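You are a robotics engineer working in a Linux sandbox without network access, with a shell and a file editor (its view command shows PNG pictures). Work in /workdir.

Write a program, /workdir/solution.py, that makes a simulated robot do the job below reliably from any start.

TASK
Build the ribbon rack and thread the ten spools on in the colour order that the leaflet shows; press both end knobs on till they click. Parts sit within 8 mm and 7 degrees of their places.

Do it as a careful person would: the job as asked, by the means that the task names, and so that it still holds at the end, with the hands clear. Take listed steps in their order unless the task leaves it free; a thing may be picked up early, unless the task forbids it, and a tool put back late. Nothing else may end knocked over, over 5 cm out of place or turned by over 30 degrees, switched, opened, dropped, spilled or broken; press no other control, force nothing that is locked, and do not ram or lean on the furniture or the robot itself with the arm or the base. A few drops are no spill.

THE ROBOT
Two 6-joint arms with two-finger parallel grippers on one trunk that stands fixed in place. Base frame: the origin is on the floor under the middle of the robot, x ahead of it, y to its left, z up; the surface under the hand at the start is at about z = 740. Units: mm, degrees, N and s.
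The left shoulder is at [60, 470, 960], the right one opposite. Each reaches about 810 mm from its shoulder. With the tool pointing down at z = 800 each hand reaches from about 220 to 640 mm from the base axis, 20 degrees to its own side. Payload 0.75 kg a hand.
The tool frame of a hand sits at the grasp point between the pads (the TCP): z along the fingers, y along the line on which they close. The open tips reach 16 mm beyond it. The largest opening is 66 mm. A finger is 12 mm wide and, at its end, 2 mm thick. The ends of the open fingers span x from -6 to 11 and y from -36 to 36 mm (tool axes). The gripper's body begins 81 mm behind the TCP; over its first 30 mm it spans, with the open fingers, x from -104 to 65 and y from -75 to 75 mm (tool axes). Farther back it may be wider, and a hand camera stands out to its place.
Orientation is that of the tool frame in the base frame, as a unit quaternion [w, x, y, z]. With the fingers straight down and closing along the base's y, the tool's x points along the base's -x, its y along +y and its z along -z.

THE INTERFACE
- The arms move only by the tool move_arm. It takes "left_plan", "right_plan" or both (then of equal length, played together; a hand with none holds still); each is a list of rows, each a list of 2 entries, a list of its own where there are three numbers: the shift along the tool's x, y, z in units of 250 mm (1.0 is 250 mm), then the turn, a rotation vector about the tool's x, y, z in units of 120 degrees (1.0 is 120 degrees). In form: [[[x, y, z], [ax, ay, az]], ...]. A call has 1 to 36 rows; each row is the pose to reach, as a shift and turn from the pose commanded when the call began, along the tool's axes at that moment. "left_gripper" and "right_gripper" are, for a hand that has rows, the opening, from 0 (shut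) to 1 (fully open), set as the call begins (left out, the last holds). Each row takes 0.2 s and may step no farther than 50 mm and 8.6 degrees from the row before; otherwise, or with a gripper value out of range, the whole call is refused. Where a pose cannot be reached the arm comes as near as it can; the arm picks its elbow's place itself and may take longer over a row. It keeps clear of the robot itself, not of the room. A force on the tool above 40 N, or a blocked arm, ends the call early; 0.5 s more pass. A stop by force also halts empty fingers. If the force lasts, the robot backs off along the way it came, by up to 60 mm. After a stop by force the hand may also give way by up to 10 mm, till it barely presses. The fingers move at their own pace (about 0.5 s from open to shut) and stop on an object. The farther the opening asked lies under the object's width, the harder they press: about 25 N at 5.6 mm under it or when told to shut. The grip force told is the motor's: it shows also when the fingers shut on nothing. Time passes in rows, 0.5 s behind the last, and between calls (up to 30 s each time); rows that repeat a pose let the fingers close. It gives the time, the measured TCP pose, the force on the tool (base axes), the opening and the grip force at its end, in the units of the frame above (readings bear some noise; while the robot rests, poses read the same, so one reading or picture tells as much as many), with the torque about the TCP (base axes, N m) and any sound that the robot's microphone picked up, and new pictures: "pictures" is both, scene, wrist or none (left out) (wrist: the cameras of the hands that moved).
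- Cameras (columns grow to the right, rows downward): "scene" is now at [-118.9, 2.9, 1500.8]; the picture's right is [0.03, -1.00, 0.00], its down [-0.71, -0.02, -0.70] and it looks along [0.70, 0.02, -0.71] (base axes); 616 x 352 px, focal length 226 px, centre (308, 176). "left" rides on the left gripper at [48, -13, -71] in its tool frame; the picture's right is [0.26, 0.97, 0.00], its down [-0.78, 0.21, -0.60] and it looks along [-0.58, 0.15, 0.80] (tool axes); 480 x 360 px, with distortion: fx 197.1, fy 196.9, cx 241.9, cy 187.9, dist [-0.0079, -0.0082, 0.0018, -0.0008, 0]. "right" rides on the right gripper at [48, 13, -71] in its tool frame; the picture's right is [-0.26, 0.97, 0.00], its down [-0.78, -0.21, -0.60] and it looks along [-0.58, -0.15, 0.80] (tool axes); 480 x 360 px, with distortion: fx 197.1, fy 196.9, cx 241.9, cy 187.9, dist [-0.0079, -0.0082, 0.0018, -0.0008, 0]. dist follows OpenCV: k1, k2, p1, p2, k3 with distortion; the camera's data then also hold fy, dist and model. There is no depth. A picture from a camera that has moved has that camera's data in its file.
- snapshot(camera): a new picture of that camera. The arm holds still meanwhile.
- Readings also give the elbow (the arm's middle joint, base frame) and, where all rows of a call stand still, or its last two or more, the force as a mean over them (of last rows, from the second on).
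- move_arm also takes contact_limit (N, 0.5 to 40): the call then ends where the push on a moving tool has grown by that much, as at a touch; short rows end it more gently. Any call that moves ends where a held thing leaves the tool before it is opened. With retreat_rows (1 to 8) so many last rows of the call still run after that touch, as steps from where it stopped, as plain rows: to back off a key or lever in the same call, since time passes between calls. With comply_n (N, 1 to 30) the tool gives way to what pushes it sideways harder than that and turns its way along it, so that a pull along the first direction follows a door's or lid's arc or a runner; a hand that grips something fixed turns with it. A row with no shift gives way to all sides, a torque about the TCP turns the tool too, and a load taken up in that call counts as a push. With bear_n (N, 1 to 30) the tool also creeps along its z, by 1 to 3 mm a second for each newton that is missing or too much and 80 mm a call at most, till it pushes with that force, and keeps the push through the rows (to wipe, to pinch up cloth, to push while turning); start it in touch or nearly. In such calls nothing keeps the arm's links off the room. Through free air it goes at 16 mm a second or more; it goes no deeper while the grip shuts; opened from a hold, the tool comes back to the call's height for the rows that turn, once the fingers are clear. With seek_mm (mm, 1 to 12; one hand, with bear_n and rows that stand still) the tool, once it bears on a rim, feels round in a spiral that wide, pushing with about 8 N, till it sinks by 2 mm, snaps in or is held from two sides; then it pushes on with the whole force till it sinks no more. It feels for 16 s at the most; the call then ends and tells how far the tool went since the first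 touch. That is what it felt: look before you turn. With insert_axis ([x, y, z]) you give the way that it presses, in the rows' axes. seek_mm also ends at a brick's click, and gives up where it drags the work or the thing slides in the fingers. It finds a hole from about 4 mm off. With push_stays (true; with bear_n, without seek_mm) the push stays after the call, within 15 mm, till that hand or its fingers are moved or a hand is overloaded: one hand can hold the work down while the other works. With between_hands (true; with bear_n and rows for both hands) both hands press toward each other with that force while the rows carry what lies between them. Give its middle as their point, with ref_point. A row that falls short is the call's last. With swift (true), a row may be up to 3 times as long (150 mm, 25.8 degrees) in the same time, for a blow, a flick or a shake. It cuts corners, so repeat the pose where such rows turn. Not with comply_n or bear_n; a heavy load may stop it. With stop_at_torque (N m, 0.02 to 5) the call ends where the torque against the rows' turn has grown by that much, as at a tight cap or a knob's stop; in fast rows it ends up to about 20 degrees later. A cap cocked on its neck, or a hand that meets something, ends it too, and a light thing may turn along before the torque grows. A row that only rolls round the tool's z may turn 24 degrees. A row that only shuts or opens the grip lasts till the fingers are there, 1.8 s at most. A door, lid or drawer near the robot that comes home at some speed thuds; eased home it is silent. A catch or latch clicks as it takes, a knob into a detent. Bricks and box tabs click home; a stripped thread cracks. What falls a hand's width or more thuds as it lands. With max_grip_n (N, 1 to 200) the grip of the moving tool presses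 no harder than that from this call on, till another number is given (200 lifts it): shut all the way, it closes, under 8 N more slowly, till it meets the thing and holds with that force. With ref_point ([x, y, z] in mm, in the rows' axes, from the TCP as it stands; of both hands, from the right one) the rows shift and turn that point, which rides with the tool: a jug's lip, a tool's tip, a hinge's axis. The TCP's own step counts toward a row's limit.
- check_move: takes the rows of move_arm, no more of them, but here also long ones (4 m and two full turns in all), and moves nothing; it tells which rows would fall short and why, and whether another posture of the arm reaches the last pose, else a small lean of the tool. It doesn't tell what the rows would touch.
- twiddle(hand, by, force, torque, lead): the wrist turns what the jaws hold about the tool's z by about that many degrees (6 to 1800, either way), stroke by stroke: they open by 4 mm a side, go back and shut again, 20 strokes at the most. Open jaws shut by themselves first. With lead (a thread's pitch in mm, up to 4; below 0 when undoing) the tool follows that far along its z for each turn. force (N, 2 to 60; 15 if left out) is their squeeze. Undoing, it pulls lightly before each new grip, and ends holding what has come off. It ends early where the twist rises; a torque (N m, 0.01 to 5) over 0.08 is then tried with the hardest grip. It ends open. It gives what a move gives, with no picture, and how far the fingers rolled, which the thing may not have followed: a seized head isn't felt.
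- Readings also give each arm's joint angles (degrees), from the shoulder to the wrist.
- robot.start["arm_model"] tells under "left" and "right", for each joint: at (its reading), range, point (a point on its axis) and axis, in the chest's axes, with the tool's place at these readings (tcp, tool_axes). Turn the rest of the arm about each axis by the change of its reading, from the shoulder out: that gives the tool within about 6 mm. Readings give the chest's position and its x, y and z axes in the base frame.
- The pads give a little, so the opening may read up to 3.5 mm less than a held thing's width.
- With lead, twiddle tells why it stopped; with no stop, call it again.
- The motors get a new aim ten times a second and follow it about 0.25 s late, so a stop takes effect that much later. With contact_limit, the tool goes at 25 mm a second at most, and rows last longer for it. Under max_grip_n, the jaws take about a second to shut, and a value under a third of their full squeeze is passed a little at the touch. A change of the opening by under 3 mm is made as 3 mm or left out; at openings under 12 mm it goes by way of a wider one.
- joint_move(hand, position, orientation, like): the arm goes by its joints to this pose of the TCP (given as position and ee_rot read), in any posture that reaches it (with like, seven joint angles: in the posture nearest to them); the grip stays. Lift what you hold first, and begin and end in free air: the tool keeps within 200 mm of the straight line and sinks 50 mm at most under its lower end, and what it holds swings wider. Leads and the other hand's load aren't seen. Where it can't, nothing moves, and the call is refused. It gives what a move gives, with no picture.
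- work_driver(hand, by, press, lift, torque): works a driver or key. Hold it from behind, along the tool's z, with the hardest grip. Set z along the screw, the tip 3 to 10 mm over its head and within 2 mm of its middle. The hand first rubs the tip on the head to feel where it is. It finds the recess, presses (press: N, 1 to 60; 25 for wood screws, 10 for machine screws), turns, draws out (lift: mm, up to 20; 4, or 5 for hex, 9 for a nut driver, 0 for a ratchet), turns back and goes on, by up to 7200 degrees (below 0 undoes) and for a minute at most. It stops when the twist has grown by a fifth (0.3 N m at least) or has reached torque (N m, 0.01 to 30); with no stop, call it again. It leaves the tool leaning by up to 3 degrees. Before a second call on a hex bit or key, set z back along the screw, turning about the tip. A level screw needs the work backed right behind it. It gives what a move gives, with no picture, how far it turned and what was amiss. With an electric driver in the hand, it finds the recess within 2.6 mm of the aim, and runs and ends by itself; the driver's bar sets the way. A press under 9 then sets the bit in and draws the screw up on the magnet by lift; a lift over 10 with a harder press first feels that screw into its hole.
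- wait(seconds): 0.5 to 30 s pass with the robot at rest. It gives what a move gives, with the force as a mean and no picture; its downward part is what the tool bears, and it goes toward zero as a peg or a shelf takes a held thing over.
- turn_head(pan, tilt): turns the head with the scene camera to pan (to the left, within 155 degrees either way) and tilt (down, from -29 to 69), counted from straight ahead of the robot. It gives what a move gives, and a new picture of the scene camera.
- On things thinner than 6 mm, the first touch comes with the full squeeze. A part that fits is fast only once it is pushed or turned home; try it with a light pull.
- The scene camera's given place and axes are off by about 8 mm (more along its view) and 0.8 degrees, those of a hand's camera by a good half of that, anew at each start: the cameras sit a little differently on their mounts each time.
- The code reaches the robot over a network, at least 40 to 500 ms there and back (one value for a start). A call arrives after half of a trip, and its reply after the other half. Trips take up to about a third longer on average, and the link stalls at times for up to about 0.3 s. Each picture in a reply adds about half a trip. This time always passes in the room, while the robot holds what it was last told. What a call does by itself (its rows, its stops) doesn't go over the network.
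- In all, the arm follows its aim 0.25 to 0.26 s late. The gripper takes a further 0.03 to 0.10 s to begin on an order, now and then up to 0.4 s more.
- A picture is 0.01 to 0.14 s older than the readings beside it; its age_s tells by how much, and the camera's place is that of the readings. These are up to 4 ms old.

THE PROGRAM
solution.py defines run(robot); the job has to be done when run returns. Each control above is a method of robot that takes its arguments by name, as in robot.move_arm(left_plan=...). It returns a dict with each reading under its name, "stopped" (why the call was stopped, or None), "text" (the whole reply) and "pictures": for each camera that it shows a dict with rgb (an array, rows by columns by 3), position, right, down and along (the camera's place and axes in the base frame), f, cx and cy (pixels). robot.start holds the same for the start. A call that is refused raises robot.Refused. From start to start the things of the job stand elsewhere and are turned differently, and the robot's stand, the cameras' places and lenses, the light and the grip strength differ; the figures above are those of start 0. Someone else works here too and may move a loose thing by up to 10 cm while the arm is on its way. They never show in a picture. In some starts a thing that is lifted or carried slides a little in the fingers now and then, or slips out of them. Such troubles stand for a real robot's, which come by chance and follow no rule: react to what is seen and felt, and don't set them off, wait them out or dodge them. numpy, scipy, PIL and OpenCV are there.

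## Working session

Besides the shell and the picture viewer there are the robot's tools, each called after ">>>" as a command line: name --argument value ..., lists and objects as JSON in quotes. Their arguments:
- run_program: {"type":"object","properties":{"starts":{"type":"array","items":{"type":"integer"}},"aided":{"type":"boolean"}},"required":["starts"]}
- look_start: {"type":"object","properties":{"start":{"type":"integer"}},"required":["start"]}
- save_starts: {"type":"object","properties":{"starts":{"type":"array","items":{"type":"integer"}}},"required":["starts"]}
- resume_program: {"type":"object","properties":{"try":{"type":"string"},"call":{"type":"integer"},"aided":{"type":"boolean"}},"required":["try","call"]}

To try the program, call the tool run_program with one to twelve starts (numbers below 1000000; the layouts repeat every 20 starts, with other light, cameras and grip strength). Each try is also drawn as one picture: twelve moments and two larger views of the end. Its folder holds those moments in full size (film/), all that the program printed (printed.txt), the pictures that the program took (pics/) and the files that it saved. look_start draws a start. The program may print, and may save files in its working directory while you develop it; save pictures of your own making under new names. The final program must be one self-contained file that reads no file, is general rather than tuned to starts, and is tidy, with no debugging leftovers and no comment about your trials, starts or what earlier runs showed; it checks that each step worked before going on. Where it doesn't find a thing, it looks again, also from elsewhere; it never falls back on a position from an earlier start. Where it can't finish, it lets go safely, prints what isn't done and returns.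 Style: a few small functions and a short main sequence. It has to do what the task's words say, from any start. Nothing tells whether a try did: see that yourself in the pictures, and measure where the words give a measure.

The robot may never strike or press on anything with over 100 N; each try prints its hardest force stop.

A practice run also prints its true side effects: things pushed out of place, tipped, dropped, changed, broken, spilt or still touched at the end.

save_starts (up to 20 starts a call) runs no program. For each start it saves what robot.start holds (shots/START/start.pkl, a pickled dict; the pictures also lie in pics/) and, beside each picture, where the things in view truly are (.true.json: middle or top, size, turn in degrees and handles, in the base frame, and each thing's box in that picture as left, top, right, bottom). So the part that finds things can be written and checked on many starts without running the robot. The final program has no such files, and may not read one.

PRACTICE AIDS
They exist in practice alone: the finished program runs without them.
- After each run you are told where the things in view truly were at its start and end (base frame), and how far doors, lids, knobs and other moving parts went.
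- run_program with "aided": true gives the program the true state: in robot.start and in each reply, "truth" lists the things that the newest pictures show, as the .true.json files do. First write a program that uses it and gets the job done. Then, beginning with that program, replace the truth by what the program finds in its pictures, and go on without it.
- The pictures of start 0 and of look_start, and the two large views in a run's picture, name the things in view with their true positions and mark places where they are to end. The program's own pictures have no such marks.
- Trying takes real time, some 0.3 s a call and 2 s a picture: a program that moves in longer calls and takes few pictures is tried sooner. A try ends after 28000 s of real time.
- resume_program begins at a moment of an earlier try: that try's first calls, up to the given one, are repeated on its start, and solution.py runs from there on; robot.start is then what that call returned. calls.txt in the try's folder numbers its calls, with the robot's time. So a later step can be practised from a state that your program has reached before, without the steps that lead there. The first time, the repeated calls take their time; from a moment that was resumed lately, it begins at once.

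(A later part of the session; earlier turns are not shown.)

View /workdir/view/a.jpg

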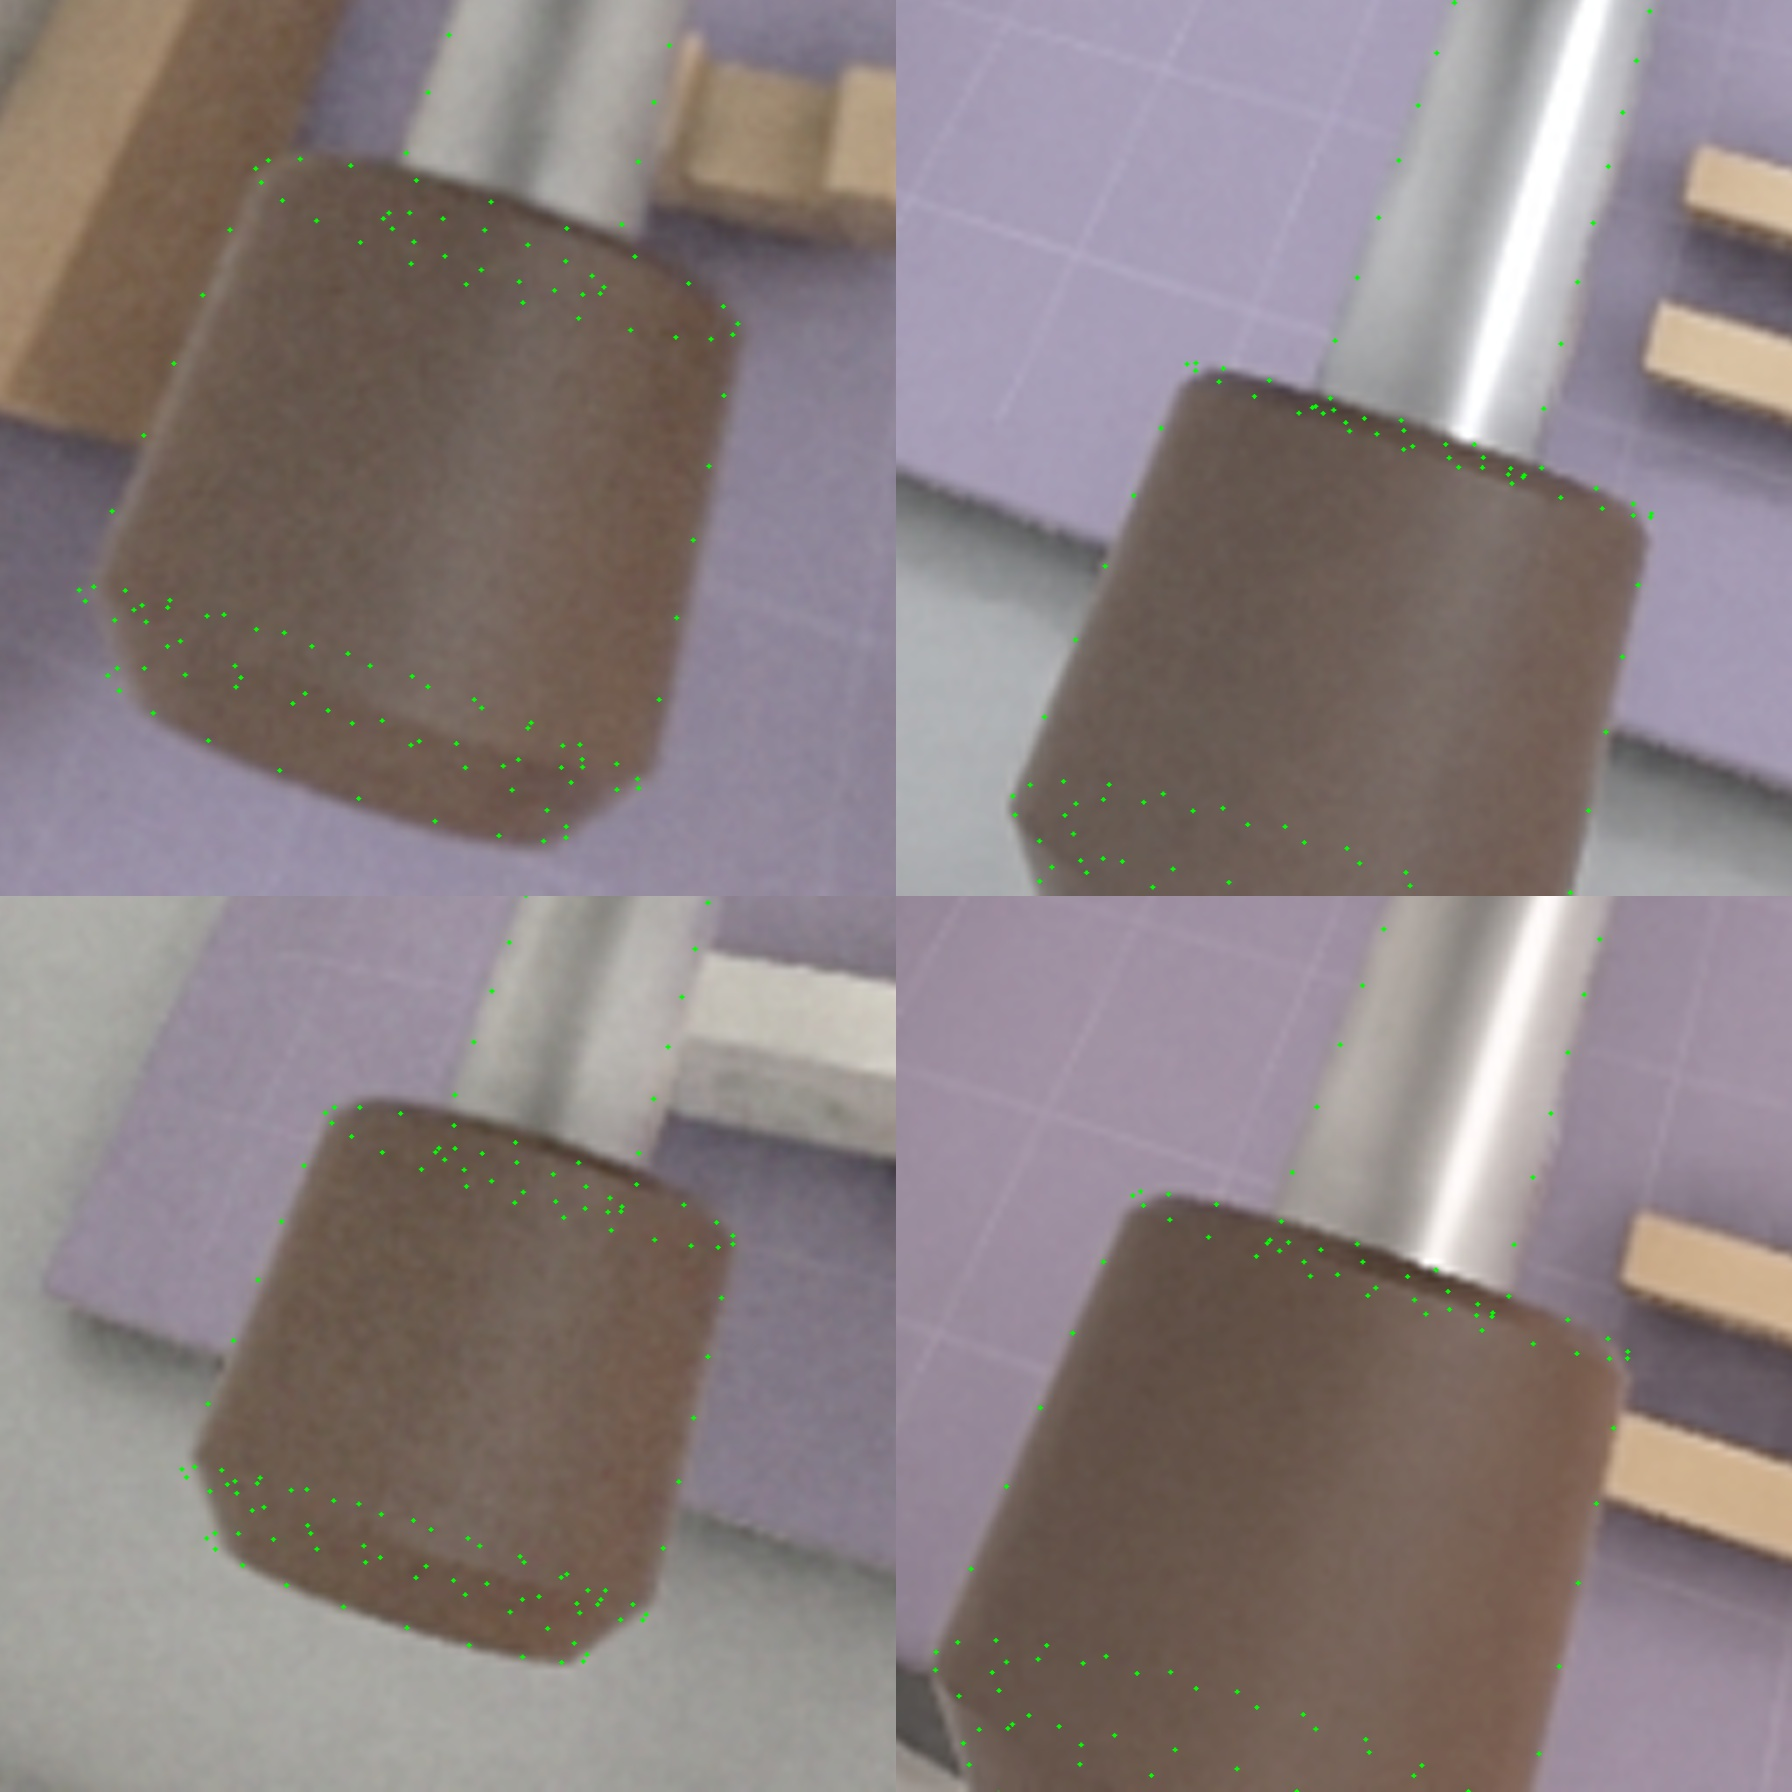

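```bash
cd /workdir; ls; wc -l src/*.py; cat src/a_shapes.py src/b_belief.py
```

```text
__pycache__
armdata.pkl
ba.pkl
base0.py
build.sh
crop.py
dev.py
dev_knob.py
dev_rods.py
devtools.py
ed.py
fingers.pkl
fsets.pkl
full.py
main.py
mock.py
pics
playback.py
plot.py
pnp0.py
poses0.pkl
replay.py
rods.py
runs
shots
show.sh
solution.py
src
start0
t1.py
t10.py
t11.py
t12.py
t13.py
t14.py
t15.py
t16.py
t17.py
t18.py
t19.py
t2.py
t2.txt
t20.py
t21.py
t22.py
t23.py
t3.py
t30.py
t31.py
t32.py
t33.py
t34.py
t35.py
t36.py
t37.py
t38.py
t39.py
t4.py
t40.py
t5.py
t6.py
t7.py
t8.py
t9.py
tile.py
tints.py
view
vis0.py
  299 src/a_shapes.py
  105 src/b_belief.py
  310 src/c_vision.py
  237 src/d_arm.py
  101 src/e_parts.py
  247 src/f_bench.py
  172 src/g_handling.py
  333 src/h_fitting.py
   78 src/z_main.py
 1882 total
"""Builds the ribbon rack of the leaflet with two arms.

The kit, its parts and both arms form one tree of frames. A Kalman filter fits the edges of their
models to the hand cameras' pictures, which also calibrates the arms. A planner picks hand and grasp
for each part, and each step is checked in new pictures. Units are mm, degrees and N.
"""
import functools
import itertools

import cv2
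import numpy as np
from numpy.linalg import inv, norm, solve
from scipy.linalg import block_diag
from scipy.spatial import ConvexHull
from scipy.spatial.transform import Rotation

# ---------------------------------------------------------------- poses

X, Y, Z = np.eye(3)


def pose(place=(0, 0, 0), turn=(0, 0, 0)):
    """4 x 4 pose(s) from place(s) and rotation vector(s)."""
    place, turn = np.broadcast_arrays(np.asarray(place, float), np.asarray(turn, float))
    T = np.zeros(place.shape[:-1] + (4, 4))
    matrices = Rotation.from_rotvec(np.radians(turn).reshape(-1, 3)).as_matrix()
    T[..., :3, :3] = matrices.reshape(place.shape + (3,))
    T[..., :3, 3] = place
    T[..., 3, 3] = 1
    return T


def stepped(steps):
    """Pose(s) from shift and turn in one vector."""
    return pose(steps[..., :3], steps[..., 3:])


def turned(axis, angles):
    return pose(turn=np.multiply.outer(angles, axis))


def placed(T, points):
    return np.asarray(points) @ np.swapaxes(T[..., :3, :3], -1, -2) + T[..., None, :3, 3]


def gap(A, B):
    """Shift and turn from B to A, along the axes of B."""
    D = inv(B) @ A
    return np.r_[D[:3, 3], Rotation.from_matrix(D[:3, :3]).as_rotvec(degrees=True)]


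def unit(v):
    return v / np.maximum(norm(v, axis=-1, keepdims=True), 1e-9)


def angle(a, b):
    return np.degrees(np.arccos(np.clip(np.sum(unit(a) * unit(b), -1), -1, 1)))


def twists(T):
    """The world twists (6 x 6, mm and rad) of unit shifts and turns along a frame's own axes."""
    R, spin = T[:3, :3], np.radians(T[:3, :3])
    return np.block([[R, np.cross(T[:3, 3], spin.T).T], [np.zeros((3, 3)), spin]])


# ---------------------------------------------------------------- shapes

# Each paint: mean and spread of log(red / green), log(blue / green) and log brightness.
PAINTS = {
    "any": (0, 0, 0, 9, 9, 9),
    "mat": (.09, .22, 0, .03, .05, .45),
    "wood": (.22, -.29, .1, .06, .09, .55),
    "slot": (.27, -.32, -.3, .06, .09, .5),
    "white": (.02, -.02, .4, .04, .05, .45),
    "hole": (.03, -.03, -.5, .2, .2, .8),
    "steel": (.01, .02, .35, .05, .07, .6),
    "brown": (.28, -.16, -.5, .07, .09, .45),
    "bore": (.28, -.1, -2.1, .15, .15, .6),
    "card": (.03, -.02, .4, .07, .08, .6),
    "hand": (0, 0, -1, .1, .1, .6),
    "red": (.95, .03, -.3, .28, .1, .55),
    "orange": (.54, -.68, 0, .12, .25, .55),
    "yellow": (.13, -.95, .15, .07, .3, .6),
    "green": (-.58, -.53, -.1, .17, .16, .55),
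    "teal": (-.75, .04, -.1, .25, .06, .55),
    "blue": (-.38, .55, -.1, .16, .14, .55),
    "purple": (.38, .64, -.1, .12, .15, .55),
    "pink": (.49, .28, .3, .11, .07, .55),
    "grey": (-.02, .04, .2, .045, .05, .45),
    "black": (0, .04, -.75, .06, .07, .45),
}
PAINT = {name: k for k, name in enumerate(PAINTS)}
PAINT_MEAN, PAINT_SPREAD = np.hsplit(np.array(list(PAINTS.values()), float), 2)


class Shape:
    def __init__(self, paint, corners):
        self.paint, self.corners = PAINT[paint], np.array(corners, float)
        self.middle = (self.corners.min(0) + self.corners.max(0)) / 2
        self.bound = norm(self.corners - self.middle, axis=1).max()


class Block(Shape):
    """A convex polyhedron. Its edges carry a sample every `pitch` mm, or none."""

    def __init__(self, paint, corners, pitch=4):
        super().__init__(paint, corners)
        hull = ConvexHull(self.corners)
        self.planes = np.unique(hull.equations.round(6), axis=0)
        self.points, self.tangents = np.zeros((2, 0, 3))
        for face, others in enumerate(hull.neighbors if pitch else []):
            for k, other in enumerate(others):
                if face < other and hull.equations[face, :3] @ hull.equations[other, :3] < .95:
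                    a, b = self.corners[np.delete(hull.simplices[face], k)]
                    count = int(norm(b - a) / pitch) + 1
                    along = (np.arange(count)[:, None] + .5) / count
                    self.points = np.vstack([self.points, a + along * (b - a)])
                    self.tangents = np.vstack([self.tangents, [unit(b - a)] * count])

    def edges(self, eye):
        return self.points, self.tangents

    def hit(self, eye, rays):
        """How far each ray goes to this shape, and which face it meets."""
        slope = rays @ self.planes[:, :3].T + 1e-12
        reach = -(self.planes[:, :3] @ eye + self.planes[:, 3]) / slope
        entries = np.where(slope < 0, reach, -np.inf)
        enter, leave = entries.max(1), np.where(slope > 0, reach, np.inf).min(1)
        return np.where((enter > 0) & (enter < leave), enter, np.inf), entries.argmax(1)

    def distance(self, points):
        return (points @ self.planes[:, :3].T + self.planes[:, 3]).max(-1)


class Drum(Shape):
    """A cylinder whose axis runs along y."""

    def __init__(self, paint, radius, ends, x=0., z=0.):
        self.radius, self.ends, self.axis = radius, ends, np.array([x, 0, z])
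        ring = turned(Y, np.linspace(0, 360, int(12 + radius), endpoint=False))[:, :3, 0]
        super().__init__(paint, np.vstack([self.axis + radius * ring + y * Y for y in ends]))
        self.tangents = np.tile(np.cross(ring, Y), (2, 1))
        self.stations = np.linspace(*ends, int((ends[1] - ends[0]) / 3) + 2)[1:-1, None] * Y

    def edges(self, eye):
        out = (eye - self.axis) * (1, 0, 1)
        lean = min(self.radius / norm(out), 1)
        sides = [unit(out) * lean + np.cross(unit(out), Y) * s * np.sqrt(1 - lean ** 2) for s in (1, -1)]
        points = np.vstack([self.corners] + [self.axis + self.radius * s + self.stations for s in sides])
        return points, np.vstack([self.tangents, np.tile(Y, (2 * len(self.stations), 1))])

    def hit(self, eye, rays):
        flat, start = rays[:, ::2], (eye - self.axis)[::2]
        square = (flat ** 2).sum(1) + 1e-12
        middle = -(flat @ start) / square
        half = middle ** 2 - (start @ start - self.radius ** 2) / square
        chord = np.sqrt(np.maximum(half, 0))
        caps = np.sort((np.array(self.ends) - eye[1]) / (rays[:, 1:2] + 1e-12), 1)
        enter, leave = np.maximum(middle - chord, caps[:, 0]), np.minimum(middle + chord, caps[:, 1])
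        return np.where((half > 0) & (enter > 0) & (enter < leave), enter, np.inf), enter == caps[:, 0]

    def distance(self, points):
        out = norm((points - self.axis)[..., ::2], axis=-1) - self.radius
        return np.maximum(out, np.maximum(self.ends[0] - points[..., 1], points[..., 1] - self.ends[1]))


def box(paint, x, y, z, pitch=4):
    return Block(paint, list(itertools.product(x, y, z)), pitch)


def around(middle, half):
    return middle - half, middle + half


def loft(paint, sections, pitch=None):
    """A block through rectangles, each given as (z, x range, y range)."""
    return Block(paint, [(x, y, z) for z, xs, ys in sections for x in xs for y in ys], pitch)


# ---------------------------------------------------------------- the kit

# The kit's frame lies on the mat under the middle of the slot; y runs along the rods to their heads.
TABLE_HEIGHT, MAT_THICKNESS = 740, 9
MAT = (-224.8, 134.2), (-351, 212.6)
BASE, BASE_TOP = ((-83.8, 83.8), (-152.9, 34.8)), 27.4
SLOT, SLOT_FLOOR = (around(0, 70.55), around(0, 21.35)), 6.5
SPOOL_RAILS = {-170: (-337, -189.2), -87: (-337, -189.2), -4: (-337, -245), 79: (-337, -245)}
ROD_RESTS = [(x, y) for x in (-133.4, -189.4) for y in (-104.2, -1)]
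HOLES, HOLE_HEIGHT, UPRIGHT_HALF = (-43, 43), 69.2, 21
ROD_LENGTH, HEAD_LENGTH, SPOOL_WIDTH, TIE_HALF, KNOB_HALF, KNOB_BORE = 169.7, 19, 20, 3.8, 10, 14

# The leaflet's colours, from the upright outward: on the near rod and on the far rod.
COLOUR_ORDER = [("red", "blue"), ("orange", "purple"), ("yellow", "pink"), ("green", "grey"), ("teal", "black")]

# Where the kit's rails hold each part, which is where it is looked for first.
SPOOL_HOMES = {"green": (-170, -319), "black": (-170, -263), "orange": (-170, -207), "purple": (-87, -319),
               "teal": (-87, -263), "grey": (-87, -207), "yellow": (-4, -319), "blue": (-4, -263),
               "red": (79, -319), "pink": (79, -263)}
ROD_HOMES = [(-133.4, 21.3, 18), (-189.4, 21.3, 18)]
KNOB_HOMES = [(-150.2, 109.2, 11.9), (-150.2, 172.2, 11.9)]
UPRIGHT_HOME, TIE_HOME = (4.8, 93.2, 0), (4.8, 176, 16)


def kit_shapes():
    shapes = [box("mat", *MAT, (-.1, 0), 6)]
    for side in (1, -1):
        shapes += [box("wood", around(x + side * 18.6, 2.9), y, (0, 5.2)) for x, y in SPOOL_RAILS.items()]
        shapes += [box("wood", around(x + side * 8.85, 3.45), around(y, 4.8), (0, 17.8)) for x, y in ROD_RESTS]
        shapes += [box("wood", around(KNOB_HOMES[0][0] + side * 12.55, 2.85), (86, 195.6), (0, 4)),
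                   box("wood", around(TIE_HOME[0], 25), around(TIE_HOME[1] + side * 7.55, 2.95), (0, 7.9))]
    return shapes


def room_shapes():
    """What the hands keep clear of besides the kit: the table, the leaflets and the kits next to this one."""
    return [box("any", (-260, 400), (-900, 700), (-60, -MAT_THICKNESS), None),
            loft("any", [(-9, (155, 330), (-900, 700)), (250, (275, 330), (-900, 700))]),
            box("any", (-180, 160), (290, 700), (-9, 50), None), box("any", (-180, 160), (-900, -420), (-9, 30), None)]


def within(points, ranges):
    return np.all([(low < points[:, k]) & (points[:, k] < high) for k, (low, high) in enumerate(ranges)], axis=0)


def base_shapes():
    return [box("wood", *BASE, (0, BASE_TOP)), box("slot", *SLOT, around(BASE_TOP, .02))]


def upright_shapes():
    return [box("white", around(0, 69.9), around(0, 20.9), (0, 96.9))] + [
        Drum("hole", 6.2, around(0, 20.92), x, HOLE_HEIGHT) for x in HOLES]


def tie_shapes():
    return [box("white", around(0, 60), around(0, 3.8), around(0, 15.9))] + [
        Drum("hole", 7.3, around(0, 3.82), x) for x in HOLES]


def rod_shapes():
    return [Drum("steel", 5.5, (-167.7, 0)), Drum("brown", 11.9, (0, 16.8)), Drum("brown", 9.6, (16.8, 19))]


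def knob_shapes():
    return [Drum("brown", 11.9, (-7.9, 9.8)), Drum("brown", 9.6, (-10.3, -7.9)), Drum("bore", 7, (7, 9.82))]


def spool_shapes(colour):
    return [Drum(colour, 22.7, around(0, 8.5)), Drum("card", 24, (-10.1, -8.5)), Drum("card", 24, (8.5, 10.1)),
            Drum(colour, 19.9, around(0, 10.12)), Drum("card", 12, around(0, 10.14)),
            Drum("hole", 8.8, around(0, 10.16))]


# A finger's cross-sections in the tool frame, with y counted outward from its pad.
FINGER = [(16, (-3, 7), (0, 2)), (-20, (-15, 16), (3.7, 17)), (-55, (-29, 28), (7.7, 25)), (-81, (-25, 25), (8.5, 25))]


@functools.cache
def hand_shapes(opening):
    shapes = [box("hand", (-36, 22), around(0, 75), (-110, -81), None),
              box("hand", (-38, 30), around(0, 30), (-225, -110), None),
              box("hand", (-115, -58), around(0, 22), (-148, -88), None),
              box("hand", (40, 66), around(0, 30), (-100, -76), None)]
    for side in (1, -1):
        sections = [(z, x, side * np.add(y, opening / 2)) for z, x, y in FINGER]
        shapes += [loft("hand", sections[:2]), loft("hand", sections[1:])]
    return shapes


def cast(shapes, eye, rays):
    """For each unit ray: how far it goes to the nearest shape, the paint there and a number for the face."""
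    reach, paint, face = np.full(len(rays), np.inf), np.zeros(len(rays), int), np.zeros(len(rays), int)
    for shape in shapes:
        toward = shape.middle - eye
        clear = toward @ toward - shape.bound ** 2
        near = np.flatnonzero(rays @ toward > (np.sqrt(clear) if clear > 0 else -np.inf))
        if len(near):
            length, side = shape.hit(eye, rays[near])
            first = length < reach[near]
            near = near[first]
            reach[near], paint[near], face[near] = length[first], shape.paint, side[first]
    return reach, paint, face


def skin(shapes, pitch):
    """Points on the outside of some shapes, the way that each faces and its paint."""
    corners = np.vstack([shape.corners for shape in shapes])
    low, size = corners.min(0), np.ptp(corners, axis=0)
    counts = np.maximum(np.round(size / pitch), 2)
    grid = np.array(list(itertools.product(*[(np.arange(n) + .5) / n for n in counts]))) * size + low
    found = []
    for axis, side in itertools.product(range(3), (1, -1)):
        outward = side * np.eye(3)[axis]
        eye = low + size / 2 + 1e5 * outward
        rays = unit(grid[grid[:, axis] == grid[0, axis]] - eye)
        reach, paint, _ = cast(shapes, eye, rays)
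        met = np.isfinite(reach)
        area = np.prod(np.delete(size / counts, axis))
        found.append((eye + rays[met] * reach[met, None], np.tile(area * outward, (met.sum(), 1)), paint[met]))
    return [np.concatenate(column) for column in zip(*found)]


# ---------------------------------------------------------------- what is believed

class Frame:
    """A node of the tree. Six numbers of the filter's state correct its pose within its parent."""

    def __init__(self, name, parent, local=np.eye(4), shapes=()):
        self.name, self.parent, self.local, self.shapes = name, parent, local, shapes

    @property
    def pose(self):
        return self.parent.pose @ self.local if self.parent else self.local

    def twists(self):
        return twists(self.pose)

    def correct(self, step):
        self.local = self.local @ stepped(step)

    def rides_on(self, other):
        return self is other or self.parent is not None and self.parent.rides_on(other)

    def distance(self, points):
        """How far world points lie outside this frame's shapes."""
        points = placed(inv(self.pose), points)
        return np.min([shape.distance(points) for shape in self.shapes], axis=0)


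def spread(mm, degrees):
    return np.r_[np.broadcast_to(mm, 3), np.broadcast_to(degrees, 3)].astype(float)


class Belief:
    """All frames and the covariance of their errors."""

    def __init__(self):
        self.frames, self.cov = [], np.zeros((0, 0))

    def add(self, frame, doubt):
        self.frames.append(frame)
        self.cov = block_diag(self.cov, np.diag(np.square(doubt)))
        return frame

    def span(self, frame):
        start = 6 * self.frames.index(frame)
        return slice(start, start + 6)

    def jacobian(self, frame):
        """The world twist of a frame for each number of the state."""
        J = np.zeros((6, len(self.cov)))
        while frame:
            J[:, self.span(frame)] = frame.twists()
            frame = frame.parent
        return J

    def relative(self, frame, other):
        """The same as seen from another frame, as shifts and turns along the first one's axes."""
        return solve(twists(frame.pose), self.jacobian(frame) - self.jacobian(other))

    def correct(self, step):
        for frame, part in zip(self.frames, step.reshape(-1, 6)):
            if part.any():
                frame.correct(part)

    def save(self):
        return [dict(vars(frame)) for frame in self.frames]

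    def restore(self, saved):
        for frame, values in zip(self.frames, saved):
            vars(frame).update(values)

    def loosen(self, frame, doubt, keep=1., axes=None):
        """Adds doubt about a frame, along its own axes or others, after scaling down the doubt that there was."""
        span = self.span(frame)
        self.cov[span] *= keep
        self.cov[:, span] *= keep
        steps = doubt * (np.eye(6) if axes is None else solve(twists(frame.pose), twists(axes)))
        self.cov[span, span] += steps @ steps.T

    def attach(self, frame, parent):
        """Lets a frame ride on another parent from now on."""
        change = np.eye(len(self.cov))
        change[self.span(frame)] = self.relative(frame, parent)
        self.cov = change @ self.cov @ change.T
        frame.local, frame.parent = inv(parent.pose) @ frame.pose, parent

    def put(self, frame, T, doubt):
        frame.local = inv(frame.parent.pose) @ T if frame.parent else T
        self.loosen(frame, doubt, keep=0)

    def bodies(self):
        return [frame for frame in self.frames if frame.shapes]


def render(bodies, eye, rays):
    """Casts rays at several bodies: reach, paint and face of what each meets first."""
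    nearest = cast([], eye, rays)
    for k, body in enumerate(bodies):
        T = body.pose
        reach, paint, face = cast(body.shapes, (eye - T[:3, 3]) @ T[:3, :3], rays @ T[:3, :3])
        first = reach < nearest[0]
        for whole, part in zip(nearest, (reach, paint, face + 100 * k)):
            whole[first] = part[first]
    return nearest
```

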